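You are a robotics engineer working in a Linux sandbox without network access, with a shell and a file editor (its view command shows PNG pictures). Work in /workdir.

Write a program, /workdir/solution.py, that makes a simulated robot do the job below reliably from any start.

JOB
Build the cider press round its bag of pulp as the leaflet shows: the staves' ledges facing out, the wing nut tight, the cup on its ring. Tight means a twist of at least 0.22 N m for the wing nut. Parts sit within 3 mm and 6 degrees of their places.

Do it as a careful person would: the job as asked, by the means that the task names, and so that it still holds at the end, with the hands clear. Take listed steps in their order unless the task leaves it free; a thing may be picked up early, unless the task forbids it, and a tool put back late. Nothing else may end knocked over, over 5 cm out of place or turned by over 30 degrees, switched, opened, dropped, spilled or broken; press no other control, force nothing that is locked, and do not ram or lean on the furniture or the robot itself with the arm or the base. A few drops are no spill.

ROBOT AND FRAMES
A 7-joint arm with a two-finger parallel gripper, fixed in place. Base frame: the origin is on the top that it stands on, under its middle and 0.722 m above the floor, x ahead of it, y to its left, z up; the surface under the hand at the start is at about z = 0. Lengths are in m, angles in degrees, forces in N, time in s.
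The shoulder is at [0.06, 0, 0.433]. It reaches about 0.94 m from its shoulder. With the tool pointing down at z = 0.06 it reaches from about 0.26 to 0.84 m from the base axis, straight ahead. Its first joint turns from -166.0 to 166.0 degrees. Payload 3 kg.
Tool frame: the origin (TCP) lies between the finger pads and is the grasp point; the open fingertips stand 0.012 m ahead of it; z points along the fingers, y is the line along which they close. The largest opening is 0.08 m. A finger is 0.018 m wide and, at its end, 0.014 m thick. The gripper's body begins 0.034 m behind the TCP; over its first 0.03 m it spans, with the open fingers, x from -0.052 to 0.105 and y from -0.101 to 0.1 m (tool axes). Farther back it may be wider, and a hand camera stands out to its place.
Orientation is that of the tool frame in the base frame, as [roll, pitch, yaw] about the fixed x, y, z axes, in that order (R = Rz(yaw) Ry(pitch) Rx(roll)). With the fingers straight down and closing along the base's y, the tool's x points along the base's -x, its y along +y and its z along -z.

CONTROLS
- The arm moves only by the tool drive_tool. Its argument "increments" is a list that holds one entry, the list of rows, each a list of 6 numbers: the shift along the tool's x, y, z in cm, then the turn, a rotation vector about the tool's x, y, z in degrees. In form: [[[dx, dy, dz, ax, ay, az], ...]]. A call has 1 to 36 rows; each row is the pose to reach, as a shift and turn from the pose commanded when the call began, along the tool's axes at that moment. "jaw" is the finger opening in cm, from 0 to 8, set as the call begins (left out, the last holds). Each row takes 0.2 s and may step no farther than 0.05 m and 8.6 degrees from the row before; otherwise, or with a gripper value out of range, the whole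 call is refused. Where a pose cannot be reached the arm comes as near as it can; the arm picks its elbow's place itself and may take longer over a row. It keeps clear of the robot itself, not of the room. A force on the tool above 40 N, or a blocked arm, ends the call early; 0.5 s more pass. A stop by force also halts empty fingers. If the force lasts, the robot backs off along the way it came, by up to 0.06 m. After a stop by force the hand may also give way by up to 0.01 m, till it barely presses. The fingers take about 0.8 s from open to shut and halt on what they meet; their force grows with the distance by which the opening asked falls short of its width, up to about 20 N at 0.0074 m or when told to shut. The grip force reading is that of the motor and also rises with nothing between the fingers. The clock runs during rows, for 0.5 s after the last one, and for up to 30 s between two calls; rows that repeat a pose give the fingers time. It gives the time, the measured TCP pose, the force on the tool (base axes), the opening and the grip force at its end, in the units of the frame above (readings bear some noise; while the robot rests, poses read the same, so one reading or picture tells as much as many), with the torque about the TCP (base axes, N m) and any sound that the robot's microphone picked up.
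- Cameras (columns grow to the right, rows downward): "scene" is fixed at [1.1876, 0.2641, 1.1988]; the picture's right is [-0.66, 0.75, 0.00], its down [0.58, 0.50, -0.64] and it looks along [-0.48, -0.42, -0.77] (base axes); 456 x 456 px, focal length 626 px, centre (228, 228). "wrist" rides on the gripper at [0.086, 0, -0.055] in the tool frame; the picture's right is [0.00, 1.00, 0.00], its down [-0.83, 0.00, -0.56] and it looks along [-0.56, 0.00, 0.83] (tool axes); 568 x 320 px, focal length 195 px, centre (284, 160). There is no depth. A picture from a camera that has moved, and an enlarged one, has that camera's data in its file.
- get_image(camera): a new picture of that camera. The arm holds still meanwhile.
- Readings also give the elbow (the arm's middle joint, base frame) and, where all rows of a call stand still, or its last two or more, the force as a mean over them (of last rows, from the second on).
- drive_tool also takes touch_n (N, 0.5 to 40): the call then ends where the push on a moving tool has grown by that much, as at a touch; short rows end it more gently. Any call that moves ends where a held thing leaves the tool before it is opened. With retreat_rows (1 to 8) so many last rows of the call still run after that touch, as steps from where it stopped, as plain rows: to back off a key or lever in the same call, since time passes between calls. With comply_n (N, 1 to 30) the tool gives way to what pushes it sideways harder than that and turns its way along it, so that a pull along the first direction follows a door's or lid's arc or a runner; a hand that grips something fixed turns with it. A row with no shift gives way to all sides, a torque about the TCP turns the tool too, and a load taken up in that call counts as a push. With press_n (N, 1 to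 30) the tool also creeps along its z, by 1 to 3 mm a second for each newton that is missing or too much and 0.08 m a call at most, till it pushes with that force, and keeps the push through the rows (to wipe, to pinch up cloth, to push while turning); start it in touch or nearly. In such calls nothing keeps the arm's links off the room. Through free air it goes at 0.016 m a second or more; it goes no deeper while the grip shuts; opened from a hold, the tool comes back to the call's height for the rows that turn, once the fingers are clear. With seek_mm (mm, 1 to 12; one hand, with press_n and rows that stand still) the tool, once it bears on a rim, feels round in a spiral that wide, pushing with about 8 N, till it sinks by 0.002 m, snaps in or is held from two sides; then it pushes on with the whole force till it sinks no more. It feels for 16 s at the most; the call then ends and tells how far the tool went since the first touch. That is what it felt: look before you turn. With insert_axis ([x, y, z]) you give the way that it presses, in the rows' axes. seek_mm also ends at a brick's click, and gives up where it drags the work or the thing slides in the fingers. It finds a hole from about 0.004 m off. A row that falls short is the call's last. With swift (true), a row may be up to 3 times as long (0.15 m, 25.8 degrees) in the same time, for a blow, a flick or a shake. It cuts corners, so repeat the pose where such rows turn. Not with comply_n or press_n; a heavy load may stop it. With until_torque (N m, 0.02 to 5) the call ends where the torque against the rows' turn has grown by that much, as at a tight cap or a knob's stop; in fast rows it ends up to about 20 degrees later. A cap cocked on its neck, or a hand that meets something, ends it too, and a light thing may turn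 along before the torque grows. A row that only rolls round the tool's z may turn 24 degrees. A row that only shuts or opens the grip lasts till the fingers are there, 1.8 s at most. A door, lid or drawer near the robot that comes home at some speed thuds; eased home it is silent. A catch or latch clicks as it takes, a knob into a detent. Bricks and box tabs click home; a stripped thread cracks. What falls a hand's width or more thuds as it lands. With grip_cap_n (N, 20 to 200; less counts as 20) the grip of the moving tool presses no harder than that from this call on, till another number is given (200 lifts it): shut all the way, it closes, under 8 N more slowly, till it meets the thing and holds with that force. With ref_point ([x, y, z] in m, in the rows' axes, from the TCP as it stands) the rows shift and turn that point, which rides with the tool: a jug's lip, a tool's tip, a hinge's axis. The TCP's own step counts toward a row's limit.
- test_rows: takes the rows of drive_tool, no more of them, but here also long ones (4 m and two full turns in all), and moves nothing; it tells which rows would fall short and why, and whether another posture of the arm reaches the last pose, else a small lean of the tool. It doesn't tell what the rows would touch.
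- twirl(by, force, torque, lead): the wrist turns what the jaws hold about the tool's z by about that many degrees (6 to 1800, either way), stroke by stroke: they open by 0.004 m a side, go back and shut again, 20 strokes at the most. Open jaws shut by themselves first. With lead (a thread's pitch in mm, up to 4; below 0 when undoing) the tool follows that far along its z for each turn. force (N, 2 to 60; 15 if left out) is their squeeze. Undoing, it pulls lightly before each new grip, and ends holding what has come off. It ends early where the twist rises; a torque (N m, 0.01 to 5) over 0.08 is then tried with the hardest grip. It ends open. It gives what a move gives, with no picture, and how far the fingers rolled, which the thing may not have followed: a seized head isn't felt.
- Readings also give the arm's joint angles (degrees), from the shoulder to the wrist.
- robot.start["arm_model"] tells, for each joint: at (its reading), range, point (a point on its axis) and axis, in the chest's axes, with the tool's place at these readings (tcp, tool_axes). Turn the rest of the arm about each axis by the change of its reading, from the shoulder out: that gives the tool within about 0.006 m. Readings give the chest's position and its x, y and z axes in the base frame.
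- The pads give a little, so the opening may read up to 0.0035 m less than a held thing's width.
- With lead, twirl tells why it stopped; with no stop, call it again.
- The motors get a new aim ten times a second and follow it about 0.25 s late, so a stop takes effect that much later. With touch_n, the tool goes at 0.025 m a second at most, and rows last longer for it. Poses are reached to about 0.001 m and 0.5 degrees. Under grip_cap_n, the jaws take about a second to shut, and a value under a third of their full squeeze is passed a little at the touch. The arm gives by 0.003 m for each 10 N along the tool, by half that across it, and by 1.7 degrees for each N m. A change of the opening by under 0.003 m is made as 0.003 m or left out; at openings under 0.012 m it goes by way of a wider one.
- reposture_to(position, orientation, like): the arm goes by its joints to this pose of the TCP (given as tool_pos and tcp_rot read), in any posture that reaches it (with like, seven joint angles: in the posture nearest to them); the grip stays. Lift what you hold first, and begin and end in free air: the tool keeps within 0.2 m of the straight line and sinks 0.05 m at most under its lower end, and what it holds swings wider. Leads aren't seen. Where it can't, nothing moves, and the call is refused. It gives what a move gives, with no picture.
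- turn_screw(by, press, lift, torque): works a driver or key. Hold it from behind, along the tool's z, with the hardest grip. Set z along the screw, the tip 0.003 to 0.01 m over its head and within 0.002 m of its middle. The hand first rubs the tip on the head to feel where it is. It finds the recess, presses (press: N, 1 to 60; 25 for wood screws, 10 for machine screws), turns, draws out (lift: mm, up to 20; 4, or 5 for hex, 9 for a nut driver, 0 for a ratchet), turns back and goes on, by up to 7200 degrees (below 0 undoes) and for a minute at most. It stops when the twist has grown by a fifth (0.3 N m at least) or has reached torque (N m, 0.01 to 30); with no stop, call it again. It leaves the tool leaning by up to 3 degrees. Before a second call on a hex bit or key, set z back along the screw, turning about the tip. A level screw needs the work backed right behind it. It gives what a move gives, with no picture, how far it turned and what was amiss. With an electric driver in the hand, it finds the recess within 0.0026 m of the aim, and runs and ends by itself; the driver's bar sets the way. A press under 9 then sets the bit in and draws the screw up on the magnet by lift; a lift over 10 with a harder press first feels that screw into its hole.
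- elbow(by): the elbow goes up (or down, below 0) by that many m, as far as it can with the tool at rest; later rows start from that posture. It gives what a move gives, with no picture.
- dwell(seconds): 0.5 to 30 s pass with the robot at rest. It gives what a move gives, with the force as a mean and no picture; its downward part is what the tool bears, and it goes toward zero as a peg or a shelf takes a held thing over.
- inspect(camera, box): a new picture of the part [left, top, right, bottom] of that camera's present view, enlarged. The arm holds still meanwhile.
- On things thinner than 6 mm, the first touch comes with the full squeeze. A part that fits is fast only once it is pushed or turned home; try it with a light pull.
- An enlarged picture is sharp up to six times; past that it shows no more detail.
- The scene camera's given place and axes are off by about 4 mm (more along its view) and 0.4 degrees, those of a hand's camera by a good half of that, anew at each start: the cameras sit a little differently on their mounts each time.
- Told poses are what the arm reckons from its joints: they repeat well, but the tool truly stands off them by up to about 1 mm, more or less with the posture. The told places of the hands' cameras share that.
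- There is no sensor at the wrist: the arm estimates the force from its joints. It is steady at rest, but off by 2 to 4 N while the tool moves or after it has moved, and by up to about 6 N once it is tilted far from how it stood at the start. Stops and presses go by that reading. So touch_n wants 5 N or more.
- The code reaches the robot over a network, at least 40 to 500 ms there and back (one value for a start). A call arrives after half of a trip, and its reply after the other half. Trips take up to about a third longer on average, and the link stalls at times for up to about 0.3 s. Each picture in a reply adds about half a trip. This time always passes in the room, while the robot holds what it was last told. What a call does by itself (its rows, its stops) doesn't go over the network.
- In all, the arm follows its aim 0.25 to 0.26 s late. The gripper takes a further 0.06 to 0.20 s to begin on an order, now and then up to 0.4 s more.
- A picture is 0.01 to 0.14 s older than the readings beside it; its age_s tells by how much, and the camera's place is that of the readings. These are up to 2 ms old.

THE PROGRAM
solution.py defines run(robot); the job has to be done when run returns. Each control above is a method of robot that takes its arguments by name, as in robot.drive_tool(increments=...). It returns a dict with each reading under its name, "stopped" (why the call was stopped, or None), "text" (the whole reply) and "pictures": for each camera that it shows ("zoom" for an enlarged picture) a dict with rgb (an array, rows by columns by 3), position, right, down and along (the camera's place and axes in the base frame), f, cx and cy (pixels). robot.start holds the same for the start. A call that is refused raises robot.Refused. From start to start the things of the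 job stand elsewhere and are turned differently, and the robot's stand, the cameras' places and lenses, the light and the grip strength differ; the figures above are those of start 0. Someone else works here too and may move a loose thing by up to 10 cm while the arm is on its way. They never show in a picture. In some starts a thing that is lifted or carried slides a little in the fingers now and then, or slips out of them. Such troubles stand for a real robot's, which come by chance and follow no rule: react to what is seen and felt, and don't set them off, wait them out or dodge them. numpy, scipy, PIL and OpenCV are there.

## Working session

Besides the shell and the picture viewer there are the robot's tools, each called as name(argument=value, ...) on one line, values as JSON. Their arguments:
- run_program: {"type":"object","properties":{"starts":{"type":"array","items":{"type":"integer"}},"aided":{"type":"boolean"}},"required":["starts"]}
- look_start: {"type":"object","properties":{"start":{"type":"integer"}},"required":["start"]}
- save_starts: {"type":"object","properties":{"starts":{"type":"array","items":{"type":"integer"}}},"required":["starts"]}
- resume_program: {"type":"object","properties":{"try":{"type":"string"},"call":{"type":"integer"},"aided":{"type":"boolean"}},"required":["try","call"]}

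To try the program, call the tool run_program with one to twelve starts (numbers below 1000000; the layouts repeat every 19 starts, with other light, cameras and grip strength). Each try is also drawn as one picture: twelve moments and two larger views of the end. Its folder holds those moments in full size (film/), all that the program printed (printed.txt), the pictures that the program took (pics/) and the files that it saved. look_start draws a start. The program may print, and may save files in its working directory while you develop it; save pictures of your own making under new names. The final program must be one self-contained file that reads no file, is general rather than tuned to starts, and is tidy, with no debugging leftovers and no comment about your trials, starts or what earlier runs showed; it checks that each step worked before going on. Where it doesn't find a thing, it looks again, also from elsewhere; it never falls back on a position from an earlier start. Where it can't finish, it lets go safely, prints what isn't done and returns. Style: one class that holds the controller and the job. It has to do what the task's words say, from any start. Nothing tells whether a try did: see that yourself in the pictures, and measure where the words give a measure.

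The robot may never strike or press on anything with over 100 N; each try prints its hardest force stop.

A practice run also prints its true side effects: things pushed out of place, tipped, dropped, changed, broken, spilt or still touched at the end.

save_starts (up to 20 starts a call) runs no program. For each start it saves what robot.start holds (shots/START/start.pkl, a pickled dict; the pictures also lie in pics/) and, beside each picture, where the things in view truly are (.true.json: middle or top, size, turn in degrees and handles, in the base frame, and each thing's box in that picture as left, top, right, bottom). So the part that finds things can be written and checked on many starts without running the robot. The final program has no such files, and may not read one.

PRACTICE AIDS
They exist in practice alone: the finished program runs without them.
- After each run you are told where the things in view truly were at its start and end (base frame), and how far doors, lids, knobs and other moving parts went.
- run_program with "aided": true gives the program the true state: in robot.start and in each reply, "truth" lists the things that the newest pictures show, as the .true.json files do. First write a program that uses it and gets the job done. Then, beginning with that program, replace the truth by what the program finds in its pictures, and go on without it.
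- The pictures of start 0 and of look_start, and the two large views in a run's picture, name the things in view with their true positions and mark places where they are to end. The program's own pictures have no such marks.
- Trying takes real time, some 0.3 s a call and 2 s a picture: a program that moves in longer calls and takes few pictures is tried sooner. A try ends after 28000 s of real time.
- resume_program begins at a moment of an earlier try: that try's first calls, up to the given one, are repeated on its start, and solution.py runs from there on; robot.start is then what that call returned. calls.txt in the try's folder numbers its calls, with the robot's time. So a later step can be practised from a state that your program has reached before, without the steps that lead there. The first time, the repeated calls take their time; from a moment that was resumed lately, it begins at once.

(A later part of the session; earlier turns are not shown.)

```bash
cd /workdir && export OMP_NUM_THREADS=1 OPENBLAS_NUM_THREADS=1 && sed -i "s/    if 'cup' in l and l.startswith('=='): break//; s/if tag!='stand': continue/if tag not in('stand','final'): continue/; s/st=T\[0\]; out=\[\]/O=O+T; st=next(t for t in O if t.name=='stand'); out=[]/" dev/t_stack.py && python3 dev/t_stack.py 029_start84 | tail -11; python3 dev/t_stack.py 029_start75 | tail -26; for r in runs/028_start{63,64,68,69,70,71,73,74} runs/029_start*; do echo -n "$r: "; awk '/in seat/{s=""} /turned/{split($0,a,/[\[\]]/); n=split(a[4],b," "); s=s" "($2=="True"?"!":"")b[n]; last=s} END{print last}' $r/log.txt; done
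```

```text
231 h  -7.4   3.2 -1.3 (0.03,  1) | h  -2.4   3.2 -0.1 (0.00,  0) | b  -1.7  19.8 -1.5 (0.00,  0) | b  -1.6 -15.6 -0.2 (0.00,  0)
233 h  -0.4  -0.8  0.2 (0.00,  0) | h  -2.2  -0.6  0.4 (0.00,  0) | b  -1.7  16.0 -1.0 (0.00,  0) | b  -1.3 -19.4  0.3 (0.00,  0)
235 h   0.4   0.4  0.0 (0.00,  0) | h  -1.4   0.6  0.2 (0.00,  0) | b  -0.8  17.2 -1.2 (0.00,  0) | b  -0.5 -18.2  0.1 (0.00,  0)
237 h   0.5   1.0  0.1 (0.00,  0) | h  -1.3   1.2  0.2 (0.00,  0) | b  -0.7  17.8 -1.2 (0.00,  0) | b  -0.4 -17.6  0.2 (0.00,  0)
  seated? [-0.48  1.29  0.25] 0 0
238 h  -1.4  -0.9  1.2 (0.29,  4) | h   0.6   1.8  0.2 (0.00,  0) | b   2.0  19.8  2.0 (0.60, 10) | b   4.1 -17.3  5.1 (0.49,  7)
240 h   0.5   2.2  0.8 (0.32,  5) | h  -1.0   0.9  0.3 (0.00,  0) | b   0.9  19.8  2.0 (0.60, 10) | b  -4.3 -17.8  4.8 (0.41,  5)
242 h   3.0   3.6  2.4 (0.65, 18) | h   0.6   1.7  2.3 (0.67, 19) | b   0.2  18.5  3.4 (0.75, 29) | b   3.4 -15.7  6.6 (0.56, 10)
243 h   2.5   2.8  2.9 (0.40, 22) | h  -1.0   1.0  0.4 (0.77, 33) | b   0.0  19.0  3.1 (0.76, 23) | b   3.5 -16.9  5.7 (0.76, 22)
244 h   2.4   2.5  2.3 (0.72, 23) | h  -1.5   0.7  1.3 (0.70, 24) | b   0.3  17.4 -1.0 (0.68, 18) | b   2.6 -17.7  4.9 (0.76, 36)
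245 h   3.5   2.6  2.2 (0.63, 40) | h  -0.6   1.4  0.5 (0.55, 20) | b  -0.5  18.9  3.2 (0.69, 20) | b   3.9 -17.6  5.5 (0.73, 23)
    turned False [-7.4  4.2  2.2] [ 0.07 -0.22 -0.12] 94.5 0.0285
    turned False [-9.   1.8  3.2] [ 0.46 -0.22 -0.18] 99.6 0.0285
222 h  -0.3   1.0  3.2 (0.68, 20) | h   1.1  -0.1  0.7 (0.77, 23) | b  -0.7  17.7 -0.3 (0.73, 32) | b   0.7 -17.9  0.3 (0.67, 20)
224 h  -1.0   0.4 -1.0 (0.64, 20) | h   0.8   0.0  0.8 (0.71, 24) | b  -1.1  17.6 -0.2 (0.75, 31) | b   0.4 -17.8  0.2 (0.74, 21)
    turned False [1.7 0.7 0.1] [-0.18  0.16 -0.23] -28.5 0.0285
    turned False [ 0.4 -0.4 -0.9] [-0.12 -0.16 -0.14] 58.3 0.0285
    turned True [ 0.3 -0.8  1.8] [-0.04  0.46 -0.08] 87.2 0.0285
    turned False [-0.9 -1.2  2.6] [0.01 0.   0.19] 89.1 0.0285
    turned False [-1.3 -1.9  1.4] [ 0.09 -0.16  0.22] 91.9 0.0289
226 h  -1.6  -0.5  0.3 (0.58, 21) | h   2.9   0.2  2.8 (0.61, 23) | b  -1.6  18.6  2.3 (0.73, 30) | b   1.9 -17.4  3.4 (0.74, 20)
    turned True [-0.5  0.5  0.6] [ 0.02 -0.24  0.02] -80.3 0.0285
    turned False [ 1.  -1.   0.6] [0.18 0.06 0.44] -78.2 0.0289
    turned False [ 0.3 -0.4  0.7] [0.02 0.04 0.22] -75.3 0.0292
    turned False [ 1.7 -0.1  1. ] [0.01 0.41 0.19] -72.2 0.0292
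    turned True [-0.4 -0.5  0. ] [0.21 0.29 0.17] -30.4 0.0292
    turned False [ 0.9 -0.5  1.3] [0.08 0.23 0.77] -28.7 0.0292
    turned False [ 2.6 -0.5  1. ] [0.13 0.34 0.89] -26.1 0.0292
== 1341 cup seat [ 188.8 -186.     9. ][ 0.  0. 42.] grip [ 0.  0. 26.][-180.   20. -160.]
232 h  -1.5   1.7 -0.5 (0.00,  0) | h  -0.1   0.8 -0.6 (0.00,  0) | b  -0.6  19.3 -1.1 (0.00,  0) | b  -1.6 -16.3 -0.9 (0.00,  0)
234 h  -1.2  -0.7  0.4 (0.00,  0) | h   0.2  -1.5  0.3 (0.00,  0) | b  -0.5  17.0 -0.2 (0.00,  0) | b  -1.0 -18.6 -0.0 (0.00,  0)
  seated? [ 0.02 -0.06 -0.26] 0 0
235 h  -0.3   1.0  0.2 (0.00,  0) | h  -3.1   0.1  3.9 (0.30,  4) | b   0.4  18.7 -0.4 (0.00,  0) | b  -0.1 -16.9 -0.2 (0.00,  0)
237 h  -0.5   0.1 -0.0 (0.63, 22) | h   4.9   0.5 -0.2 (0.51, 16) | b  -0.4  19.0  1.5 (0.65, 41) | b   4.0 -19.6  5.2 (0.69, 20)
238 h  -1.3   0.3  0.9 (0.76, 22) | h   3.5  -0.0  1.2 (0.45, 20) | b  -1.3  18.5  0.7 (0.69, 19) | b   2.6 -18.0  4.5 (0.67, 37)
239 h  -0.7  -0.1  0.2 (0.38, 22) | h   3.8   0.5  1.3 (0.75, 26) | b  -0.9  19.7  2.0 (0.71, 19) | b   2.7 -17.9  4.2 (0.71, 38)
240 h   0.1  -0.2  0.6 (0.49, 18) | h   3.9  -1.7  2.7 (0.65, 21) | b  -0.4  18.5  1.5 (0.64, 36) | b   3.3 -18.4  4.9 (0.66, 21)
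runs/028_start63:  0.05 !-0.24 0.4 0.46 0.69
runs/028_start64:  0.13 0. !-0.11 0.51 0.48
runs/028_start68:  0.11 -0.02 !-0.02 0.65 0.26 0.49 0.54
runs/028_start69:  0.02 -0.11 !-0.43 0.32 0.59 0.18 0.36 0.61 0.59
runs/028_start70:  0.18 0.04 !0. 0.48 0.23 0.33 0.25 !0.5 0.62
runs/028_start71:  0.12 !0. 0.52 0.6
runs/028_start73:  0.05 -0.02 !-0.05 0.49 0.5
runs/028_start74:  0.05 0.15 !0.15 0.86 0.93
runs/029_start75:  !0.02 0.44 0.22 0.19 !0.17 0.77 0.89
runs/029_start76:  0.26 0.16 !0.05 0.72 0.4 0.42 0.4 !0.31 0.86 0.89
runs/029_start77:  -0.07 -0.13 !-0.37 0.29 0.18 0.2 !-0.28 0.66 0.74
runs/029_start78:  -0.1 -0.17 !-0.42 0.34 0.35 0.51 0.44 0.43 0.37 -0.27 !-0.46 0.49 0.5
runs/029_start79:  0.07 0.06 !-0.07 0.47 0.58
runs/029_start80:  0.14 0.19 0.44 !0.13 0.58 0.51
runs/029_start81:  0.04 0.04 !-0.11 0.53 0.37 0.81 0.85
runs/029_start82:  0.16 !-0.16 0.79 0.84
runs/029_start83:  -0.12 -0.01 !0.05 0.39 0.32 0.51 0.51
runs/029_start84:  -0.03 -0.07 !0.08 0.34 0.42 0.47 0.33 0.46 0.33 0.53 0.18 0.41 0.57 0.72
runs/029_start85:  0.16 0.26 !0.01 0.52 0.59
runs/029_start86:  0.1 -0.05 0.4 !0. 0.73 0.68
```

```bash
cd /workdir && n=$(grep -n "until_torque" runs/029_start84/calls.txt | tail -1 | cut -d: -f1); sed -n "$((n-12)),$((n+16))p" runs/029_start84/calls.txt | cut -c1-130; cat dev/x_nut.py | head -40; cat dev/base.py | head -50; python3 -c "
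import json;d=json.load(open('shots/0/pics/'+sorted(__import__('os').listdir('shots/0/pics'))[2]));print(str(d)[:700])"
```

```text
def run(robot):
    job = CiderPress(robot); job.take_stock(); self=job
    nut, disc = (next(t for t in self.things if t.name == name) for name in ("wing nut", "disc"))
    grip = next(grip for grip in grips_for(nut.name) if grip.final)
    out=open('x.txt','w')
    def say(*a): print(*[str(_r(x)) for x in a],file=out,flush=True)
    def truth():
        r=robot.get_image(camera='wrist')
        return [(t['name'][:9],np.round(1000*np.array(t['centre']),1).tolist(),t.get('yaw')) for t in r['truth'] if t['name'][:4] in ('pack','iron','wing','pres')]
    s0=self.stand.pose
    for stroke in range(6):
        self.move(*self.rolls(STROKE[0] - self.joints[6]), swing=8)
        self.measure_stand()
        view = self.snap(corners_of(nut))
        fits = [refit(make_thing(nut.name, nut.pose @ turn(Z, a)), [view], self.others(nut), leeway(1, 1, 0.3, 8), self.random) for a in (0, -20, -40)]
        nut.pose = max(fits, key=lambda t: t.support).pose
        height = (inverse(disc.pose) @ nut.pose)[2, 3] - 0.012
        say('nut',show(inverse(self.stand.pose) @ nut.pose), height,truth())
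        tool = min((nut.pose @ turn(Z, a) @ grip.pose for a in (0, 180)), key=lambda t: gap(t, self.aim)[1])
        self.move(tool @ shift(z=-0.03), tool @ shift(z=-0.008), stride=0.008)
        self.feel(tool, 0.003, 8)
        self.jaws(0); say('grip',self.reply['grip_force'],self.torque)
        if height > 0.0005:
            self.move(*self.rolls(STROKE[1] - self.joints[6], PITCH))
        while self.joints[6] < STROKE[1] - 10:
            self.move(*self.rolls(10, PITCH), swing=2.1)
            tq=self.torque; txt=self.reply['text']
            view = self.snap(corners_of(nut)); at=self.aim @ inverse(tool) @ nut.pose
            fit = max([refit(make_thing(nut.name, at @ turn(Z, a)), [view], self.others(nut), leeway(1, 1, 0.3, 8), self.random) for a in (0,15,30)],key=lambda t:t.support)
            tr=truth()
            say('  q7 %.0f'%self.joints[6],'Tz %.2f'%tq[2],'F',self.force,'slip %.1f'%np.degrees(twist_between(at,fit.pose)[5]),'%.2f'%fit.support,self.width,[t[2] for t in tr],[l for l in txt.splitlines() if 'sound' in l or 'crack' in l])
            if tq[2]>1.5 or self.stopped: break
        nut.pose = self.aim @ inverse(tool) @ nut.pose
        self.jaws(0.04)
        self.move(self.aim @ shift(z=-0.03), stride=0.008)
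        if abs(twist_between(s0,self.stand.pose)[5])>0.1 or self.torque[2]>1.5 or height<-0.0012: break
    say(txt); say(truth())
import numpy as np, cv2, json, time, pickle
from scipy.spatial.transform import Rotation as Rot
def rpy2R(r): return Rot.from_euler('xyz',r,degrees=True).as_matrix()
def R2rpy(R): return Rot.from_matrix(R).as_euler('xyz',degrees=True)
def rv(v): return Rot.from_rotvec(np.asarray(v,float),degrees=True).as_matrix()
def Rz(a): return rv([0,0,a])
def Ry(a): return rv([0,a,0])
def Rx(a): return rv([a,0,0])
def unit(v): v=np.asarray(v,float); return v/np.linalg.norm(v)
DOWN=np.diag([-1.,1,-1])
CAMP=np.array([0.086,0,-0.055])
CAMR=np.array([[0,1,0],[-0.8271,0,-0.562],[-0.562,0,0.8271]]).T
class Cam:
    def __init__(s,p):
        s.rgb=p.get('rgb'); s.c=np.array(p['position'],float); s.R=np.array([p['right'],p['down'],p['along']],float)
        s.f,s.cx,s.cy=p['f'],p['cx'],p['cy']
    def proj(s,P):
        q=(np.asarray(P,float)-s.c)@s.R.T
        return np.stack([s.cx+s.f*q[...,0]/q[...,2],s.cy+s.f*q[...,1]/q[...,2]],-1)
    def ray(s,uv):
        uv=np.asarray(uv,float)
        d=np.stack([(uv[...,0]-s.cx)/s.f,(uv[...,1]-s.cy)/s.f,np.ones(uv.shape[:-1])],-1)
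        return d@s.R
    def hit(s,uv,z):
        d=s.ray(uv); return s.c+d*((z-s.c[2])/d[...,2])[...,None]
def loadcam(png):
    p=json.load(open(png[:-4]+'.json')); p['rgb']=cv2.imread(png)[...,::-1].copy(); return Cam(p)
class Arm:
    def __init__(s,robot):
        s.r=robot; s.last=robot.start; s.sync()
    def sync(s):
        s.p=np.array(s.last['tool_pos']); s.R=rpy2R(s.last['tcp_rot'])
    def rows(s,poses):
        out=[]
        for p,R in poses:
            out.append([float(x) for x in np.r_[100*s.R.T@(p-s.p),Rot.from_matrix(s.R.T@R).as_rotvec(degrees=True)]])
        return out
    def path(s,p,R,step=0.045,ang=8,p0=None,R0=None):
        p0=s.p if p0 is None else p0; R0=s.R if R0 is None else R0
        w=Rot.from_matrix(R0.T@R).as_rotvec(degrees=True)
        n=max(1,int(np.ceil(max(np.linalg.norm(p-p0)/step,np.linalg.norm(w)/ang))))
        return [(p0+(p-p0)*k/n,R0@rv(w*k/n)) for k in range(1,n+1)]
    def move(s,p,R=None,step=0.045,ang=8,hold=0,**kw):
        p=np.array(p,float); R=s.R if R is None else R
        P=s.path(p,R,step,ang); P+=[P[-1]]*hold
        while P:
            c,P=P[:36],P[36:]
            t=time.time()
            s.last=s.r.drive_tool(increments=[s.rows(c)],**kw)
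            s.p,s.R=c[-1]
{'time_s': 0.0, 'things': [{'name': 'press stand', 'centre': [0.391, -0.297, 0.12], 'size': [0.245, 0.176, 0.222], 'yaw': 179.0, 'tilt': 0, 'foot_top_z': [0.009, 0.231], 'box': [206, 177, 325, 285]}, {'name': 'stave', 'centre': [0.863, -0.202, 0.062], 'size': [0.032, 0.013, 0.105], 'yaw': -141.0, 'tilt': 0, 'foot_top_z': [0.009, 0.114], 'box': [146, 364, 159, 404]}, {'name': 'stave', 'centre': [0.489, -0.188, 0.062], 'size': [0.032, 0.013, 0.105], 'yaw': 172.0, 'tilt': 0, 'foot_top_z': [0.009, 0.114], 'box': [269, 252, 285, 290]}, {'name': 'stave', 'centre': [0.526, -0.436, 0.062], 'size': [0.032, 0.013, 0.105], 'yaw': 2.0, 'tilt': 0, 'foot_top_z': [0.009, 0.114], 'box': [179, 207, 193, 244]sed: invalid option -- '1'
Usage: sed [OPTION]... {script-only-if-no-other-script} [input-file]...

  -n, --quiet, --silent
                 suppress automatic printing of pattern space
      --debug
                 annotate program execution
  -e script, --expression=script
                 add the script to the commands to be executed
  -f script-file, --file=script-file
                 add the contents of script-file to the commands to be executed
  --follow-symlinks
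                 follow symlinks when processing in place
  -i[SUFFIX], --in-place[=SUFFIX]
                 edit files in place (makes backup if SUFFIX supplied)
  -l N, --line-length=N
                 specify the desired line-wrap length for the 'l' command
  --posix
                 disable all GNU extensions.
  -E, -r, --regexp-extended
                 use extended regular expressions in the script
                 (for portability use POSIX -E).
  -s, --separate
                 consider files as separate rather than as a single,
                 continuous long stream.
      --sandbox
                 operate in sandbox mode (disable e/r/w commands).
  -u, --unbuffered
                 load minimal amounts of data from the input files and flush
                 the output buffers more often
  -z, --null-data
                 separate lines by NUL characters
      --help     display this help and exit
      --version  output version information and exit

If no -e, --expression, -f, or --file option is given, then the first
non-option argument is taken as the sed script to interpret.  All
remaining arguments are names of input files; if no input files are
specified, then the standard input is read.

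GNU sed home page: <https://www.gnu.org/software/sed/>.
General help using GNU software: <https://www.gnu.org/gethelp/>.
```

```bash
cd /workdir && head -3 runs/029_start84/calls.txt | cut -c1-200; sed -n '822,862p' runs/029_start84/calls.txt | cut -c1-100 | tr '\n' ';'; grep "## state 1[45] " runs/029_start84/log.txt
```

```text
1 0.8 s drive_tool
2 2.1 s reposture_to
3 2.2 s inspect
822 1228.4 s drive_tool;823 1229.5 s drive_tool;824 1230.8 s drive_tool;825 1232.0 s drive_tool;826 1233.2 s drive_tool;827 1234.2 s drive_tool;828 1235.6 s drive_tool;829 1242.4 s drive_tool;830 1245.3 s reposture_to;831 1247.9 s reposture_to;832 1250.6 s reposture_to;833 1253.4 s reposture_to;834 1254.8 s reposture_to;835 1254.9 s inspect;836 1255.0 s inspect;837 1256.7 s drive_tool;838 1256.8 s inspect;839 1257.9 s drive_tool;840 1260.4 s drive_tool;841 1262.3 s drive_tool;842 1263.9 s drive_tool;843 1263.9 s inspect;844 1267.1 s reposture_to;845 1268.6 s reposture_to;846 1270.1 s reposture_to;847 1271.5 s reposture_to;848 1272.9 s reposture_to;849 1272.9 s inspect;850 1273.1 s inspect;851 1274.1 s drive_tool;852 1275.9 s drive_tool;853 1277.1 s drive_tool;854 1277.1 s inspect;855 1277.3 s inspect;856 1278.1 s drive_tool;857 1279.3 s drive_tool;858 1279.4 s inspect;859 1279.5 s inspect;860 1280.4 s drive_tool;861 1281.7 s drive_tool;862 1281.8 s inspect;## state 14 time 839.8 cpu 64
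## state 15 time 1235.6 cpu 70
```

```bash
cd /workdir && sed -n '803,829p' runs/029_start84/calls.txt | cut -c1-100 | tr '\n' ';'; echo;  grep "## state 1[45] " runs/029_start75/log.txt;  n=$(grep -n " $(grep '## state 15 ' runs/029_start75/log.txt | awk '{print $5}') s" runs/029_start75/calls.txt | cut -d: -f1); sed -n "$((n-36)),${n}p" runs/029_start75/calls.txt | tr '\n' ';'
```

```text
803 1194.8 s drive_tool;804 1195.8 s drive_tool;805 1197.2 s drive_tool;806 1202.7 s drive_tool;807 1202.8 s inspect;808 1202.9 s inspect;809 1204.1 s drive_tool;810 1205.5 s drive_tool;811 1206.7 s drive_tool;812 1207.7 s drive_tool;813 1211.7 s drive_tool;814 1215.7 s drive_tool;815 1220.0 s drive_tool;816 1221.2 s drive_tool;817 1222.4 s drive_tool;818 1223.6 s drive_tool;819 1224.8 s drive_tool;820 1226.0 s drive_tool;821 1227.2 s drive_tool;822 1228.4 s drive_tool;823 1229.5 s drive_tool;824 1230.8 s drive_tool;825 1232.0 s drive_tool;826 1233.2 s drive_tool;827 1234.2 s drive_tool;828 1235.6 s drive_tool;829 1242.4 s drive_tool;
## state 14 time 875.6 cpu 62
## state 15 time 1341.2 cpu 70
827 1276.3 s drive_tool;828 1279.3 s drive_tool;829 1281.0 s drive_tool;830 1282.4 s drive_tool;831 1287.8 s drive_tool;832 1288.0 s inspect;833 1288.2 s inspect;834 1289.5 s drive_tool;835 1290.9 s drive_tool;836 1292.1 s drive_tool;837 1293.4 s drive_tool;838 1297.0 s drive_tool;839 1301.0 s drive_tool;840 1305.1 s drive_tool;841 1308.7 s drive_tool;842 1309.9 s drive_tool;843 1311.1 s drive_tool;844 1312.4 s drive_tool;845 1313.6 s drive_tool;846 1314.7 s drive_tool;847 1316.1 s drive_tool;848 1321.6 s drive_tool;849 1321.8 s inspect;850 1322.0 s inspect;851 1323.2 s drive_tool;852 1324.9 s drive_tool;853 1326.1 s drive_tool;854 1327.2 s drive_tool;855 1328.2 s drive_tool;856 1329.4 s drive_tool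;857 1330.6 s drive_tool;858 1331.8 s drive_tool;859 1336.2 s drive_tool;860 1337.5 s drive_tool;861 1338.7 s drive_tool;862 1339.8 s drive_tool;863 1341.2 s drive_tool;
```

```bash
cd /workdir && cat > dev/x_tight.py <<'E'


def run(robot):
    st=open('/workdir/dev/resume.txt').read().split('\n')
    robot.start.update(pickle.load(open(st[0],'rb'))['start'])
    job=self=CiderPress(robot); d=pickle.load(open(st[0],'rb')); job.mount=d['mount']
    job.things=[make_thing(n,p) for n,p,s in d['things']]; nut=next(t for t in job.things if t.name=='wing nut')
    job.mat=job.things[1]; job.stand=next(t for t in job.things if t.name=='stand'); job.footing=d['footing']
    grip=next(g for g in grips_for('wing nut') if g.final); S=job.stand.pose
    def truth():
        T={}
        for t in robot.get_image(camera='scene').get('truth',[]):
            if t['name'][:4] in ('pack','iron','wing','pres','half'): T.setdefault(t['name'][:4],[]).append('%d,%d,%d/%d'%(*np.round(1000*np.array(t['centre'])),t['yaw']))
        return ' '.join(k+' '+' '.join(sorted(v)) for k,v in T.items())
    def lag():
        view=self.snap(corners_of(nut),.02); at=pose(nut.pose[:3,3])@turn(Z,bearing((self.aim@inverse(grip.pose))[:3,0]))
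        f=max([refit(make_thing(nut.name,at@turn(Z,a)),[view],self.others(nut),leeway(1.7,1,.3,6),self.random) for a in (0,15,30,45)],key=lambda t:t.support)
        log_view('x',view,[f],self.others(nut))
        return 'nut %.1f lag %.1f z %.1f (%.2f)'%(bearing(f.pose[:3,0]),np.degrees(twist_between(at,f.pose)[5]),(inverse(S)@f.pose)[2,3]*1e3,f.support)
    def say(tag=''):
        sound=[l for l in self.reply['text'].splitlines() if 'sound' in l or 'crack' in l]
        log(tag,'q7 %.0f'%self.joints[6],'T',self.torque,'F',self.force,self.width,'S' if self.stopped else '',lag(),truth(),*sound)
    exec('\n'.join(st[1:]),globals(),locals())
E
cat > dev/resume.txt <<'E'
/workdir/runs/029_start84/state15.pk
say()
self.move(*self.rolls(16,PITCH),swing=3.1,rest=3); say()
for k in range(15): self.move(*self.rolls(4,PITCH),rest=3); say()
E
python3 dev/build.py x_tight
```

```text
2268 lines
```

resume_program(try="029_start84", call=814, aided=true)

```text
start 84: the program ran to its end; ended at 1247 s after 50 calls; force stops 0; side effects: cp nut is still touched; picture: runs/030_start84/film.png
truly, at the start (base frame, m): press stand middle [0.299, 0.347, 0.12], turned -90.0 degrees; stave middle [0.136, 0.78, 0.062], turned -128.0 degrees; stave middle [0.141, 0.672, 0.062], turned -163.0 degrees; stave middle [0.204, 0.812, 0.062], turned 122.0 degrees; stave middle [0.33, 0.568, 0.062], turned -164.0 degrees; stave middle [0.418, 0.543, 0.062], turned 41.0 degrees; stave middle [0.073, 0.464, 0.016], turned -26.0 degrees; stave middle [0.455, 0.426, 0.062], turned -40.0 degrees; stave middle [0.459, 0.619, 0.062], turned -8.0 degrees; hoop middle [0.351, 0.743, 0.017], turned 79.0 degrees; half plate middle [0.12, 0.294, 0.021], turned 89.0 degrees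; half plate middle [0.209, 0.074, 0.023], turned -90.0 degrees; packing block middle [0.152, 0.377, 0.019], turned -110.0 degrees; packing block middle [0.389, 0.098, 0.019], turned -105.0 degrees; iron disc middle [0.266, -0.004, 0.015], turned 12.0 degrees; enamel cup middle [0.251, -0.104, 0.027], turned -12.0 degrees
truly, at the end (base frame, m): press stand middle [0.3, 0.348, 0.12], turned -90.0 degrees; stave middle [0.3, 0.315, 0.128], turned 0.0 degrees; stave middle [0.3, 0.436, 0.128], turned -180.0 degrees; stave middle [0.343, 0.419, 0.128], turned 135.0 degrees; stave middle [0.344, 0.333, 0.128], turned 45.0 degrees; stave middle [0.24, 0.375, 0.128], turned -89.0 degrees; stave middle [0.258, 0.333, 0.128], turned -45.0 degrees; stave middle [0.257, 0.418, 0.128], turned -135.0 degrees; stave middle [0.361, 0.377, 0.128], turned 90.0 degrees; hoop middle [0.302, 0.377, 0.166], turned -89.0 degrees; half plate middle [0.301, 0.406, 0.169], turned 91.0 degrees; half plate middle [0.304, 0.345, 0.169], turned -89.0 degrees; packing block middle [0.283, 0.375, 0.193], turned 95.0 degrees; packing block middle [0.32, 0.377, 0.193], turned 95.0 degrees; iron disc middle [0.301, 0.376, 0.209], turned 72.0 degrees; enamel cup middle [0.251, -0.104, 0.027], turned -12.0 degrees
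```

```bash
cd /workdir; grep -v "\[view" $(ls -d runs/* | tail -1)/log.txt | cut -c1-230
```

```text
 q7 10 T [ 0.46  0.04 -0.04] F [-2.7 -3.7  2.5] 0.0286  nut -82.7 lag 0.0 z 206.1 (0.79) pres 300,348,120/-90 half 301,346,169/-90 301,407,169/91 pack 282,377,193/91 318,376,193/91 iron 300,377,209/68
 q7 26 T [ 0.08 -0.19  0.08] F [-3.3 -4.1  3.2] 0.0286  nut -98.6 lag 0.0 z 206.0 (0.81) pres 300,348,120/-90 half 301,346,169/-90 301,407,169/91 pack 282,377,193/91 318,376,193/91 iron 300,377,209/68
 q7 30 T [0.48 0.52 0.04] F [-2.1 -4.7  3.5] 0.0286  nut -102.8 lag 0.1 z 206.0 (0.81) pres 300,348,120/-90 half 301,346,169/-90 301,407,169/91 pack 282,377,193/91 318,376,193/91 iron 300,377,209/68
 q7 34 T [-0.23 -0.22  0.16] F [-3.2 -1.8  2.2] 0.0286  nut -106.6 lag 0.2 z 206.0 (0.80) pres 300,348,120/-90 half 301,346,169/-90 301,407,169/91 pack 282,377,193/91 318,376,193/91 iron 300,377,209/68
 q7 38 T [-0.13  0.16  0.18] F [-2.5 -1.6  2.4] 0.0286  nut -110.7 lag 0.2 z 205.9 (0.81) pres 300,348,120/-90 half 301,346,169/-90 301,407,169/91 pack 282,377,193/91 318,376,193/91 iron 300,377,209/68
 q7 42 T [0.58 0.59 0.16] F [-1.5 -5.4  3.9] 0.0286  nut -114.3 lag 0.3 z 206.1 (0.79) pres 300,348,120/-90 half 301,345,169/-90 301,407,169/91 pack 282,376,193/91 318,376,193/91 iron 300,377,209/69
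 q7 46 T [-0.12  0.21  0.12] F [-2.2 -3.2  3. ] 0.0286  nut -118.0 lag 0.4 z 206.0 (0.80) pres 300,348,120/-90 half 301,407,169/91 302,345,169/-90 pack 283,376,193/92 318,376,193/92 iron 300,377,209/69
 q7 50 T [-0.16 -0.1   0.37] F [-2.6 -0.4  2. ] 0.0286  nut -121.8 lag 0.6 z 205.8 (0.78) pres 300,348,120/-90 half 301,407,169/91 302,345,169/-89 pack 283,376,193/92 319,376,193/93 iron 300,377,209/70
 q7 53 T [0.12 0.15 0.37] F [-1.   1.9  1.9] 0.0286  nut -124.8 lag 1.0 z 205.9 (0.79) pres 300,348,120/-90 half 301,407,169/91 303,344,169/-89 pack 283,375,193/93 319,377,193/94 iron 301,376,209/71
 q7 58 T [0.29 0.17 0.53] F [-1.9 -2.4  2.3] 0.0289  nut -126.9 lag 3.2 z 206.0 (0.79) pres 300,348,120/-90 half 301,407,169/91 304,344,169/-88 pack 284,375,193/94 319,377,193/95 iron 301,376,209/72
 q7 62 T [0.2  0.26 0.25] F [-2.1 -1.6  1.7] 0.0292  nut -128.0 lag 6.5 z 206.1 (0.80) pres 300,348,120/-90 half 301,407,169/91 304,344,169/-88 pack 284,375,193/94 320,377,193/95 iron 301,376,209/72
 q7 66 T [0.27 0.17 0.22] F [-2.  -1.9  1.6] 0.0296  nut -128.5 lag 9.8 z 205.8 (0.79) pres 300,348,120/-90 half 301,407,169/91 304,345,169/-88 pack 284,375,193/95 320,377,193/95 iron 301,376,209/72
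 q7 70 T [ 0.22  0.17 -0.03] F [-1.5  3.   1.9] 0.0296  nut -129.2 lag 13.4 z 206.1 (0.80) pres 300,348,120/-90 half 301,407,169/91 304,345,169/-88 pack 284,375,193/95 320,377,193/95 iron 301,376,209/72
 q7 74 T [0.26 0.16 0.11] F [-2.   2.1  2. ] 0.0299  nut -129.4 lag 17.3 z 205.8 (0.77) pres 300,348,120/-90 half 301,407,169/91 304,345,169/-88 pack 284,375,193/95 320,377,193/95 iron 301,376,209/72
 q7 78 T [0.14 0.2  0.02] F [-2.4  2.3  2.1] 0.0296  nut -129.8 lag 21.1 z 205.8 (0.78) pres 300,348,120/-90 half 301,406,169/91 304,345,169/-88 pack 284,375,193/95 320,377,193/95 iron 301,376,209/72
 q7 82 T [ 0.22  0.14 -0.14] F [ 0.  -0.2  2.1] 0.0296  nut -129.8 lag 25.1 z 206.2 (0.78) pres 300,348,120/-90 half 301,406,169/91 304,345,169/-89 pack 283,375,193/95 320,377,193/95 iron 301,376,209/72
 q7 86 T [ 0.21  0.2  -0.04] F [-1.6  1.6  2.3] 0.0292  nut -129.6 lag 29.0 z 206.1 (0.81) pres 300,348,120/-90 half 301,406,169/91 304,345,169/-89 pack 283,375,193/95 320,377,193/95 iron 301,376,209/72
```

```bash
cd /workdir && cat > dev/resume.txt <<'E'
/workdir/runs/029_start84/state15.pk
self.move(*self.rolls(32,PITCH),swing=3.1,rest=3); say()
self.note(robot.dwell(seconds=15)); say('dwell')
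self.move(*self.rolls(5,PITCH),rest=3); say()
self.note(robot.dwell(seconds=15)); say('dwell')
self.jaws(0.04); say('open')
self.note(robot.dwell(seconds=15)); say('dwell')
self.jaws(0); say('shut')
self.move(*self.rolls(14,PITCH),swing=8); say()
self.jaws(0.04); say('open')
self.note(robot.dwell(seconds=15)); say('dwell')
E
```

```text
(no output)
```

resume_program(try="029_start84", call=814, aided=true)

```text
start 84: the program ran to its end; ended at 1288 s after 30 calls; force stops 0; side effects: none; picture: runs/031_start84/film.png
truly, at the start (base frame, m): press stand middle [0.299, 0.347, 0.12], turned -90.0 degrees; stave middle [0.136, 0.78, 0.062], turned -128.0 degrees; stave middle [0.141, 0.672, 0.062], turned -163.0 degrees; stave middle [0.204, 0.812, 0.062], turned 122.0 degrees; stave middle [0.33, 0.568, 0.062], turned -164.0 degrees; stave middle [0.418, 0.543, 0.062], turned 41.0 degrees; stave middle [0.073, 0.464, 0.016], turned -26.0 degrees; stave middle [0.455, 0.426, 0.062], turned -40.0 degrees; stave middle [0.459, 0.619, 0.062], turned -8.0 degrees; hoop middle [0.351, 0.743, 0.017], turned 79.0 degrees; half plate middle [0.12, 0.294, 0.021], turned 89.0 degrees; half plate middle [0.209, 0.074, 0.023], turned -90.0 degrees; packing block middle [0.152, 0.377, 0.019], turned -110.0 degrees; packing block middle [0.389, 0.098, 0.019], turned -105.0 degrees; iron disc middle [0.266, -0.004, 0.015], turned 12.0 degrees; enamel cup middle [0.251, -0.104, 0.027], turned -12.0 degrees
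truly, at the end (base frame, m): press stand middle [0.3, 0.349, 0.12], turned -90.0 degrees; stave middle [0.301, 0.316, 0.128], turned 0.0 degrees; stave middle [0.3, 0.436, 0.128], turned -180.0 degrees; stave middle [0.343, 0.42, 0.128], turned 135.0 degrees; stave middle [0.344, 0.333, 0.128], turned 45.0 degrees; stave middle [0.24, 0.376, 0.128], turned -89.0 degrees; stave middle [0.258, 0.333, 0.128], turned -44.0 degrees; stave middle [0.258, 0.418, 0.128], turned -135.0 degrees; stave middle [0.361, 0.377, 0.128], turned 90.0 degrees; hoop middle [0.302, 0.377, 0.166], turned -89.0 degrees; half plate middle [0.301, 0.407, 0.169], turned 91.0 degrees; half plate middle [0.304, 0.345, 0.169], turned -90.0 degrees; packing block middle [0.284, 0.374, 0.193], turned 93.0 degrees; packing block middle [0.32, 0.377, 0.193], turned 95.0 degrees; iron disc middle [0.301, 0.376, 0.209], turned 73.0 degrees; enamel cup middle [0.251, -0.104, 0.027], turned -12.0 degrees
```

```bash
cd /workdir; grep -v "\[view" $(ls -d runs/* | tail -1)/log.txt | cut -c1-230
```

```text
 q7 42 T [0.38 0.45 0.15] F [-0.5 -4.3  1.9] 0.0286  nut -114.4 lag 0.3 z 205.9 (0.80) pres 300,348,120/-90 half 301,345,169/-90 301,407,169/91 pack 282,377,193/91 318,376,193/91 iron 300,377,209/68
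dwell q7 42 T [0.52 0.35 0.11] F [-0.9 -3.9  1.8] 0.0286  nut -114.9 lag -0.0 z 206.1 (0.81) pres 300,348,120/-90 half 301,407,169/91 303,345,169/-90 pack 284,375,193/93 319,377,193/95 iron 301,376,209/72
 q7 47 T [0.22 0.4  0.35] F [-1.3 -3.4  2. ] 0.0286  nut -119.2 lag 0.4 z 206.2 (0.79) pres 300,348,120/-90 half 301,407,169/91 303,345,169/-90 pack 284,375,193/93 319,377,193/95 iron 301,376,209/72
dwell q7 47 T [-0.13  0.1  -0.14] F [-1.7 -3.7  2.3] 0.0286  nut -119.8 lag 0.1 z 205.7 (0.78) pres 300,349,120/-90 half 301,407,169/91 303,345,169/-90 pack 284,374,193/93 320,377,193/95 iron 301,376,209/72
open q7 47 T [-0.01  0.06 -0.02] F [ 1.  -0.7  1.2] 0.0405  nut -119.7 lag 0.2 z 205.8 (0.82) pres 300,349,120/-90 half 301,407,169/91 303,345,169/-90 pack 284,374,193/93 320,377,193/95 iron 301,376,209/72
dwell q7 47 T [0.   0.07 0.  ] F [ 1.1 -0.6  1.4] 0.0405  nut -119.8 lag 0.1 z 205.7 (0.82) pres 300,349,120/-90 half 301,407,169/91 303,345,169/-90 pack 284,374,193/93 320,377,193/95 iron 301,376,209/72
shut q7 47 T [0.01 0.08 0.03] F [ 1.2 -1.   1.6] 0.0286  nut -119.8 lag 0.1 z 205.9 (0.78) pres 300,349,120/-90 half 301,407,169/91 303,345,169/-90 pack 284,374,193/93 320,377,193/95 iron 301,376,209/72
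 q7 60 T [-0.01  0.2   0.45] F [-3.4  0.6  2. ] 0.0292  nut -125.2 lag 8.1 z 205.9 (0.80) pres 300,349,120/-90 half 301,407,169/91 303,345,169/-90 pack 284,374,193/93 320,377,193/95 iron 301,376,209/72
open q7 61 T [0.   0.15 0.13] F [ 0.8 -0.2  2.1] 0.0405  nut -125.2 lag 8.1 z 206.1 (0.83) pres 300,349,120/-90 half 301,407,169/91 304,345,169/-90 pack 284,374,193/93 320,377,193/95 iron 301,376,209/73
dwell q7 61 T [0.01 0.14 0.13] F [ 0.8 -0.5  2.1] 0.0405  nut -125.2 lag 8.1 z 206.0 (0.81) pres 300,349,120/-90 half 301,407,169/91 304,345,169/-90 pack 284,374,193/93 320,377,193/95 iron 301,376,209/73
```

```bash
cd /workdir && export OMP_NUM_THREADS=1 OPENBLAS_NUM_THREADS=1 && cat > dev/t_final.py <<'E'
"""t_final.py RUNDIRS : the stack before the nut and at the end (wide search)"""
import sys; sys.path.insert(0,'/workdir/dev')
from t_views import *
import re
for run in sys.argv[1:]:
    if not os.path.exists(run+'/log.txt'): continue
    L=open(run+'/log.txt').read()
    if '  final' not in L: continue
    ns=[int(n) for n in re.findall(r'\[view (\d+)',L[L.index('  final'):])][:4]; rng=np.random.default_rng(0)
    V=[getview(run,n)[0] for n in ns]; _,T,O,_=getview(run,ns[0]); O=O+T; st=next(t for t in O if t.name=='stand')
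    P=[t for t in T if t.name in('half plate','block','disc')]; P.sort(key=lambda t:(t.name,-(inverse(st.pose)@t.pose@pose(t.shape.centre))[:2,3]@[1,.5]))
    for k in range(2):
        for t in P: refit(t,V,O,leeway(2.5,.3,.3,3),rng)
    out=[]
    for t in P:
        q=inverse(st.pose)@t.pose; out.append('%s %4.1f %5.1f'%(t.name[0],q[0,3]*1e3,q[1,3]*1e3)+(' %4.1f'%((bearing(q[:3,0])+90)%180-90) if t.name!='disc' else '')+' .%02d'%(100*t.support))
    print(run[5:],' | '.join(out))
E
python3 dev/t_final.py runs/019* runs/021* runs/022* runs/023* runs/027* runs/028* runs/029* 2>&1 | tail -45
```

```text
019_start22 b -0.4  19.0 -1.2 .83 | b  1.1 -19.7  0.3 .81 | d  0.4  -0.3 .80 | h  1.5  -0.1 -0.1 .69 | h  0.6  -1.0 -0.3 .67
019_start24 b -0.4  19.6  0.6 .86 | b  0.6 -17.6  0.3 .86 | d  0.4  -0.5 .91 | h  0.4   0.7 -0.1 .80 | h -1.6  -0.1  0.2 .84
019_start26 b -0.7  18.9 -0.8 .76 | b -2.5 -20.0  0.8 .77 | d  0.2  -1.0 .77 | h  0.5  -0.3  0.2 .74 | h -2.0  -1.2 -1.3 .69
019_start28 b -0.4  20.9 -1.5 .78 | b -2.2 -18.1 -0.1 .81 | d -0.4  -0.0 .78 | h  1.0   0.4 -0.2 .78 | h -2.2   0.6  0.2 .75
019_start29 b  2.3  18.7  0.7 .85 | b -0.4 -18.9  0.2 .83 | d  1.0  -0.2 .84 | h  1.6   0.4 -0.7 .80 | h -2.0  -0.5  0.1 .80
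019_start30 b  0.7  20.1 -1.9 .88 | b  0.9 -19.3 -0.0 .88 | d  0.1  -1.1 .86 | h  1.6  -0.4  0.4 .81 | h -1.5  -0.5 -0.4 .81
021_start43 b  0.6  19.6  0.5 .85 | b  1.3 -18.3 -0.8 .83 | d  1.1  -0.5 .88 | h  2.4  -1.0  0.5 .78 | h -0.8   0.2 -0.7 .72
023_start53 b -0.5  20.5 -1.2 .85 | b  0.2 -18.0  1.3 .88 | d -0.3   0.8 .88 | h  1.8   1.4  0.4 .82 | h -1.8   0.4  0.2 .82
023_start54 b -0.3  18.4 -0.1 .82 | b  0.6 -18.5  0.7 .84 | d  0.5  -0.6 .87 | h  1.9   0.4 -0.4 .78 | h -0.8   0.6  0.6 .81
023_start56 b -0.2  21.8 -0.8 .84 | b  1.9 -18.1  1.7 .87 | d  1.4   0.4 .89 | h  2.7   2.2 -0.8 .81 | h -1.7   1.2  0.5 .82
023_start57 b -1.0  20.5 -0.4 .77 | b -0.9 -18.3 -0.8 .74 | d -0.2   0.4 .69 | h  1.5   0.0 -0.2 .67 | h -0.4  -0.5  0.8 .68
023_start58 b  1.2  20.2 -1.1 .80 | b  0.6 -19.5  0.2 .83 | d  0.7  -0.7 .78 | h  1.6  -0.2  0.5 .77 | h -1.8   0.5  0.6 .79
023_start59 b -0.1  20.8 -2.2 .75 | b -0.2 -18.3  0.2 .78 | d  0.1   0.6 .72 | h  3.5   1.4 -0.9 .73 | h -1.1   1.1  0.6 .79
023_start60 b -0.7  20.6  3.9 .85 | b  0.6 -19.0  0.2 .85 | d  0.6   0.1 .89 | h  2.4  -0.5  0.2 .76 | h -0.6  -0.2 -0.0 .74
023_start61 b -0.5 -19.6  0.8 .79 | d -0.6  -0.3 .72 | h  1.1  -0.8  0.8 .69 | h -1.3  -1.0  0.2 .67
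027_start61 b -0.7  17.6 -0.4 .74 | b -0.2 -18.7 -0.3 .79 | d  1.1   0.0 .76 | h  1.0  -1.2  0.5 .71 | h -0.9  -0.5 -0.3 .75
028_start63 b  0.2  17.9  0.3 .81 | b -0.5 -17.2 -0.2 .86 | d  1.3   0.5 .87 | h  1.1  -0.0  0.6 .73 | h -1.0   0.1 -0.8 .77
028_start64 b  1.0  15.9  0.5 .79 | b  2.0 -17.5  0.1 .84 | d  0.9  -0.3 .86 | h  0.4  -1.1  0.3 .78 | h -0.4  -0.5 -0.6 .78
028_start68 b -0.2  17.9  1.1 .81 | b  0.4 -17.3  1.8 .82 | d  0.3   0.3 .84 | h  0.4   0.5 -0.2 .74 | h -1.6  -0.7  0.2 .73
028_start69 b -0.4  17.0  0.0 .86 | b -0.1 -17.7 -0.2 .87 | d  1.0   0.4 .90 | h  0.3   0.7  0.1 .85 | h -0.9   0.0  0.1 .82
028_start70 b  1.3  17.9  0.4 .87 | b  0.6 -17.3  0.6 .85 | d  1.2   0.0 .88 | h  1.3   1.0 -0.3 .79 | h -0.5   0.3  0.3 .79
028_start71 b -0.2  16.9 -1.8 .85 | b -1.0 -17.7 -0.8 .85 | d -0.7   0.6 .85 | h -0.6  -0.3  0.1 .78 | h -1.6   0.8 -0.4 .81
028_start73 b -0.1  17.7  0.6 .84 | b  0.2 -17.3  0.0 .86 | d  1.3   0.1 .87 | h  0.8  -0.3 -0.1 .74 | h -1.6  -0.3 -0.1 .80
028_start74 b -1.0  18.8  0.1 .74 | b -0.4 -16.1  0.8 .79 | d -1.2   0.6 .70 | h  1.4  -0.3  0.2 .73 | h -1.3   0.6  0.6 .72
029_start75 b -0.7  19.1  1.5 .76 | b  2.9 -18.1  4.7 .78 | d  1.0   1.0 .70 | h  3.9   0.2  0.9 .69 | h -0.6  -0.1 -0.0 .68
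029_start76 b -0.3  18.6  1.3 .76 | b  0.3 -17.3  1.1 .77 | d  0.6  -0.8 .76 | h  0.9   0.6  0.4 .83 | h -0.7  -0.5  0.2 .75
029_start77 b -0.2  19.2  1.1 .74 | b  0.7 -16.1  0.6 .75 | d  0.3   0.9 .73 | h -0.3   1.0  1.0 .63 | h -0.4   1.0  0.7 .61
029_start78 b -0.2  17.4  0.9 .75 | b  1.0 -18.0  1.1 .82 | d  0.8   1.0 .79 | h  0.7  -1.0  0.3 .71 | h -0.3   0.8  0.1 .80
029_start79 b -2.5  18.3  0.2 .85 | b -0.5 -16.8 -0.5 .84 | d -0.2   0.8 .84 | h -0.6   0.5  0.3 .76 | h -1.9   1.6  0.5 .67
029_start80 b  0.7  17.7  0.0 .83 | b  0.0 -18.4  0.5 .83 | d  0.7  -0.8 .85 | h  0.9   0.2  0.5 .76 | h -0.9  -0.9 -0.2 .76
029_start81 b  0.4  16.8  1.0 .78 | b  0.2 -18.8  0.4 .81 | d  0.2  -0.7 .82 | h  1.0  -0.0 -0.1 .72 | h -0.7  -1.0  1.1 .72
029_start82 b -0.1  17.0  1.0 .85 | b  1.7 -17.9  1.1 .87 | d -0.3   0.7 .87 | h  0.6   0.2 -0.3 .81 | h -0.7  -0.0 -0.3 .84
029_start83 b -0.1  18.2  0.4 .86 | b -0.2 -16.7  0.5 .86 | d  0.6  -0.8 .88 | h  0.8   0.2  0.0 .82 | h -1.4  -0.6 -0.4 .80
029_start84 b -0.4  18.9  3.1 .84 | b  2.8 -17.0  5.4 .82 | d  0.9   1.3 .78 | h  2.9   2.8  2.4 .74 | h -0.9   1.1  0.3 .79
029_start85 b -1.3  18.6  0.3 .80 | b -1.3 -17.5  0.2 .81 | d -0.5   0.7 .81 | h  0.8   0.2 -0.0 .77 | h -2.1   0.7 -0.3 .75
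029_start86 b -1.0  17.3  1.2 .86 | b -0.3 -17.9  1.0 .83 | d  0.3  -1.0 .87 | h  0.8   0.8 -0.3 .80 | h  0.1  -0.6 -0.1 .77
```

```bash
cd /workdir && for s in 56 59 60; do grep -A30 "half plate seat" runs/023_start$s/log.txt | grep "in seat" | cut -c1-60 | tr '\n' ' '; echo; done; cat > dev/resume.txt <<'E'
/workdir/runs/029_start84/state15.pk
self.jaws(0.04); self.move(*self.rolls(-40),swing=8); say('back')
self.move(*self.rolls(76),swing=8); say('fwd'); self.jaws(0); say('shut')
self.move(*self.rolls(22,PITCH),swing=8); say()
self.move(*self.rolls(32,PITCH),swing=8); say()
self.jaws(0.04); self.move(*self.rolls(-10),swing=8); say('open')
for k in range(3): self.note(robot.dwell(seconds=8)); say('dwell')
E
sed -i 's/^self.jaws(0.04); self.move(\*self.rolls(-40),swing=8); say(.back.)$/self.jaws(0.04)/; s/self.rolls(76)/self.rolls(34)/' dev/resume.txt; cat dev/resume.txt
```

```text
  in seat [  3.3  -0.8 145.3][-0.1 -1.2 -0.3] [0.0024, 1.2]    in seat [ -0.7  -0.1 147.3][  -0.3   -0.3 -179.5] [0.0009, 
  in seat [  2.4  -0.6 146. ][-0.2 -0.2 -0.1] [0.0017, 0.28] 
/workdir/runs/029_start84/state15.pk
self.jaws(0.04)
self.move(*self.rolls(34),swing=8); say('fwd'); self.jaws(0); say('shut')
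self.move(*self.rolls(22,PITCH),swing=8); say()
self.move(*self.rolls(32,PITCH),swing=8); say()
self.jaws(0.04); self.move(*self.rolls(-10),swing=8); say('open')
for k in range(3): self.note(robot.dwell(seconds=8)); say('dwell')
```

resume_program(try="029_start84", call=814, aided=true)

```text
start 84: the program ran to its end; ended at 1249 s after 26 calls; force stops 0; side effects: none; picture: runs/032_start84/film.png
truly, at the start (base frame, m): press stand middle [0.299, 0.347, 0.12], turned -90.0 degrees; stave middle [0.136, 0.78, 0.062], turned -128.0 degrees; stave middle [0.141, 0.672, 0.062], turned -163.0 degrees; stave middle [0.204, 0.812, 0.062], turned 122.0 degrees; stave middle [0.33, 0.568, 0.062], turned -164.0 degrees; stave middle [0.418, 0.543, 0.062], turned 41.0 degrees; stave middle [0.073, 0.464, 0.016], turned -26.0 degrees; stave middle [0.455, 0.426, 0.062], turned -40.0 degrees; stave middle [0.459, 0.619, 0.062], turned -8.0 degrees; hoop middle [0.351, 0.743, 0.017], turned 79.0 degrees; half plate middle [0.12, 0.294, 0.021], turned 89.0 degrees; half plate middle [0.209, 0.074, 0.023], turned -90.0 degrees; packing block middle [0.152, 0.377, 0.019], turned -110.0 degrees; packing block middle [0.389, 0.098, 0.019], turned -105.0 degrees; iron disc middle [0.266, -0.004, 0.015], turned 12.0 degrees; enamel cup middle [0.251, -0.104, 0.027], turned -12.0 degrees
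truly, at the end (base frame, m): press stand middle [0.3, 0.348, 0.12], turned -90.0 degrees; stave middle [0.3, 0.315, 0.128], turned 0.0 degrees; stave middle [0.3, 0.436, 0.128], turned -180.0 degrees; stave middle [0.343, 0.419, 0.128], turned 135.0 degrees; stave middle [0.343, 0.333, 0.128], turned 45.0 degrees; stave middle [0.24, 0.375, 0.128], turned -89.0 degrees; stave middle [0.258, 0.333, 0.128], turned -44.0 degrees; stave middle [0.257, 0.418, 0.128], turned -135.0 degrees; stave middle [0.36, 0.376, 0.128], turned 90.0 degrees; hoop middle [0.301, 0.377, 0.166], turned -89.0 degrees; half plate middle [0.301, 0.407, 0.169], turned 91.0 degrees; half plate middle [0.303, 0.345, 0.169], turned -89.0 degrees; packing block middle [0.283, 0.376, 0.193], turned 93.0 degrees; packing block middle [0.319, 0.376, 0.193], turned 93.0 degrees; iron disc middle [0.3, 0.376, 0.209], turned 70.0 degrees; enamel cup middle [0.251, -0.104, 0.027], turned -12.0 degrees
```

```bash
cd /workdir; grep -v "\[view" $(ls -d runs/* | tail -1)/log.txt | cut -c1-230
```

```text
fwd q7 45 T [ 0.08 -0.03  0.09] F [ 1.2 -0.7  0.6] 0.0405  nut -83.0 lag 34.2 z 205.9 (0.81) pres 300,348,120/-90 half 301,346,169/-90 301,407,169/91 pack 282,377,193/91 318,376,193/91 iron 300,377,209/68
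shut q7 45 T [0.19 0.03 0.05] F [-1.3  0.9  0.4] 0.0286  nut -82.1 lag 34.9 z 206.2 (0.78) pres 300,348,120/-90 half 301,346,169/-90 301,407,169/91 pack 282,377,193/91 318,376,193/91 iron 300,377,209/68
 q7 66 T [0.15 0.13 0.24] F [-0.2  4.6  0.8] 0.0286  nut -103.5 lag 35.1 z 205.8 (0.80) pres 300,348,120/-90 half 301,346,169/-90 301,407,169/91 pack 282,377,193/91 318,376,193/91 iron 300,377,209/68
 q7 97 T [0.41 0.04 0.67] F [-2.4 -2.9  1.7] 0.0289  nut -129.6 lag 40.2 z 206.0 (0.78) pres 300,348,120/-90 half 301,345,169/-89 301,407,169/91 pack 282,377,193/91 318,376,193/91 iron 300,377,209/69
open q7 88 T [ 0.15  0.11 -0.11] F [ 0.4 -0.3  0.6] 0.0398  nut -129.8 lag 31.0 z 205.8 (0.82) pres 300,348,120/-90 half 301,407,169/91 303,345,169/-89 pack 283,376,193/93 319,376,193/93 iron 300,376,209/70
dwell q7 88 T [ 0.16  0.11 -0.11] F [ 0.4 -0.3  0.3] 0.0398  nut -129.8 lag 31.1 z 205.8 (0.82) pres 300,348,120/-90 half 301,407,169/91 303,345,169/-89 pack 283,376,193/93 319,376,193/93 iron 300,376,209/70
dwell q7 88 T [ 0.15  0.13 -0.1 ] F [ 0.6 -0.2  0.4] 0.0398  nut -129.8 lag 31.1 z 205.8 (0.82) pres 300,348,120/-90 half 301,407,169/91 303,345,169/-89 pack 283,376,193/93 319,376,193/93 iron 300,376,209/70
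dwell q7 88 T [ 0.16  0.13 -0.11] F [ 0.6 -0.3  0.5] 0.0398  nut -129.9 lag 31.0 z 205.8 (0.82) pres 300,348,120/-90 half 301,407,169/91 303,345,169/-89 pack 283,376,193/93 319,376,193/93 iron 300,376,209/70
```

```bash
cd /workdir && cat > dev/resume.txt <<'E'
/workdir/runs/029_start84/state15.pk
self.move(*self.rolls(34,PITCH),swing=8); self.jaws(0.04); say('open')
for k in range(2): self.note(robot.dwell(seconds=8)); say('dwell')
self.jaws(0); self.move(*self.rolls(7,PITCH),swing=8); self.jaws(0.04); say('open')
for k in range(2): self.note(robot.dwell(seconds=8)); say('dwell')
self.jaws(0); say('shut')
for k in range(2): self.note(robot.dwell(seconds=4)); say('dwell')
self.jaws(0.04)
E
```

```text
(no output)
```

resume_program(try="029_start84", call=814, aided=true)

```text
start 84: the program ran to its end; ended at 1267 s after 31 calls; force stops 0; side effects: none; picture: runs/033_start84/film.png
truly, at the start (base frame, m): press stand middle [0.299, 0.347, 0.12], turned -90.0 degrees; stave middle [0.136, 0.78, 0.062], turned -128.0 degrees; stave middle [0.141, 0.672, 0.062], turned -163.0 degrees; stave middle [0.204, 0.812, 0.062], turned 122.0 degrees; stave middle [0.33, 0.568, 0.062], turned -164.0 degrees; stave middle [0.418, 0.543, 0.062], turned 41.0 degrees; stave middle [0.073, 0.464, 0.016], turned -26.0 degrees; stave middle [0.455, 0.426, 0.062], turned -40.0 degrees; stave middle [0.459, 0.619, 0.062], turned -8.0 degrees; hoop middle [0.351, 0.743, 0.017], turned 79.0 degrees; half plate middle [0.12, 0.294, 0.021], turned 89.0 degrees; half plate middle [0.209, 0.074, 0.023], turned -90.0 degrees; packing block middle [0.152, 0.377, 0.019], turned -110.0 degrees; packing block middle [0.389, 0.098, 0.019], turned -105.0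 degrees; iron disc middle [0.266, -0.004, 0.015], turned 12.0 degrees; enamel cup middle [0.251, -0.104, 0.027], turned -12.0 degrees
truly, at the end (base frame, m): press stand middle [0.3, 0.348, 0.12], turned -90.0 degrees; stave middle [0.3, 0.315, 0.128], turned 0.0 degrees; stave middle [0.3, 0.436, 0.128], turned -180.0 degrees; stave middle [0.343, 0.419, 0.128], turned 135.0 degrees; stave middle [0.344, 0.333, 0.128], turned 45.0 degrees; stave middle [0.24, 0.375, 0.128], turned -89.0 degrees; stave middle [0.258, 0.333, 0.128], turned -44.0 degrees; stave middle [0.257, 0.418, 0.128], turned -135.0 degrees; stave middle [0.361, 0.376, 0.128], turned 90.0 degrees; hoop middle [0.301, 0.377, 0.166], turned -89.0 degrees; half plate middle [0.301, 0.406, 0.169], turned 91.0 degrees; half plate middle [0.304, 0.344, 0.169], turned -89.0 degrees; packing block middle [0.283, 0.375, 0.193], turned 94.0 degrees; packing block middle [0.319, 0.377, 0.193], turned 95.0 degrees; iron disc middle [0.301, 0.376, 0.209], turned 72.0 degrees; enamel cup middle [0.251, -0.104, 0.027], turned -12.0 degrees
```

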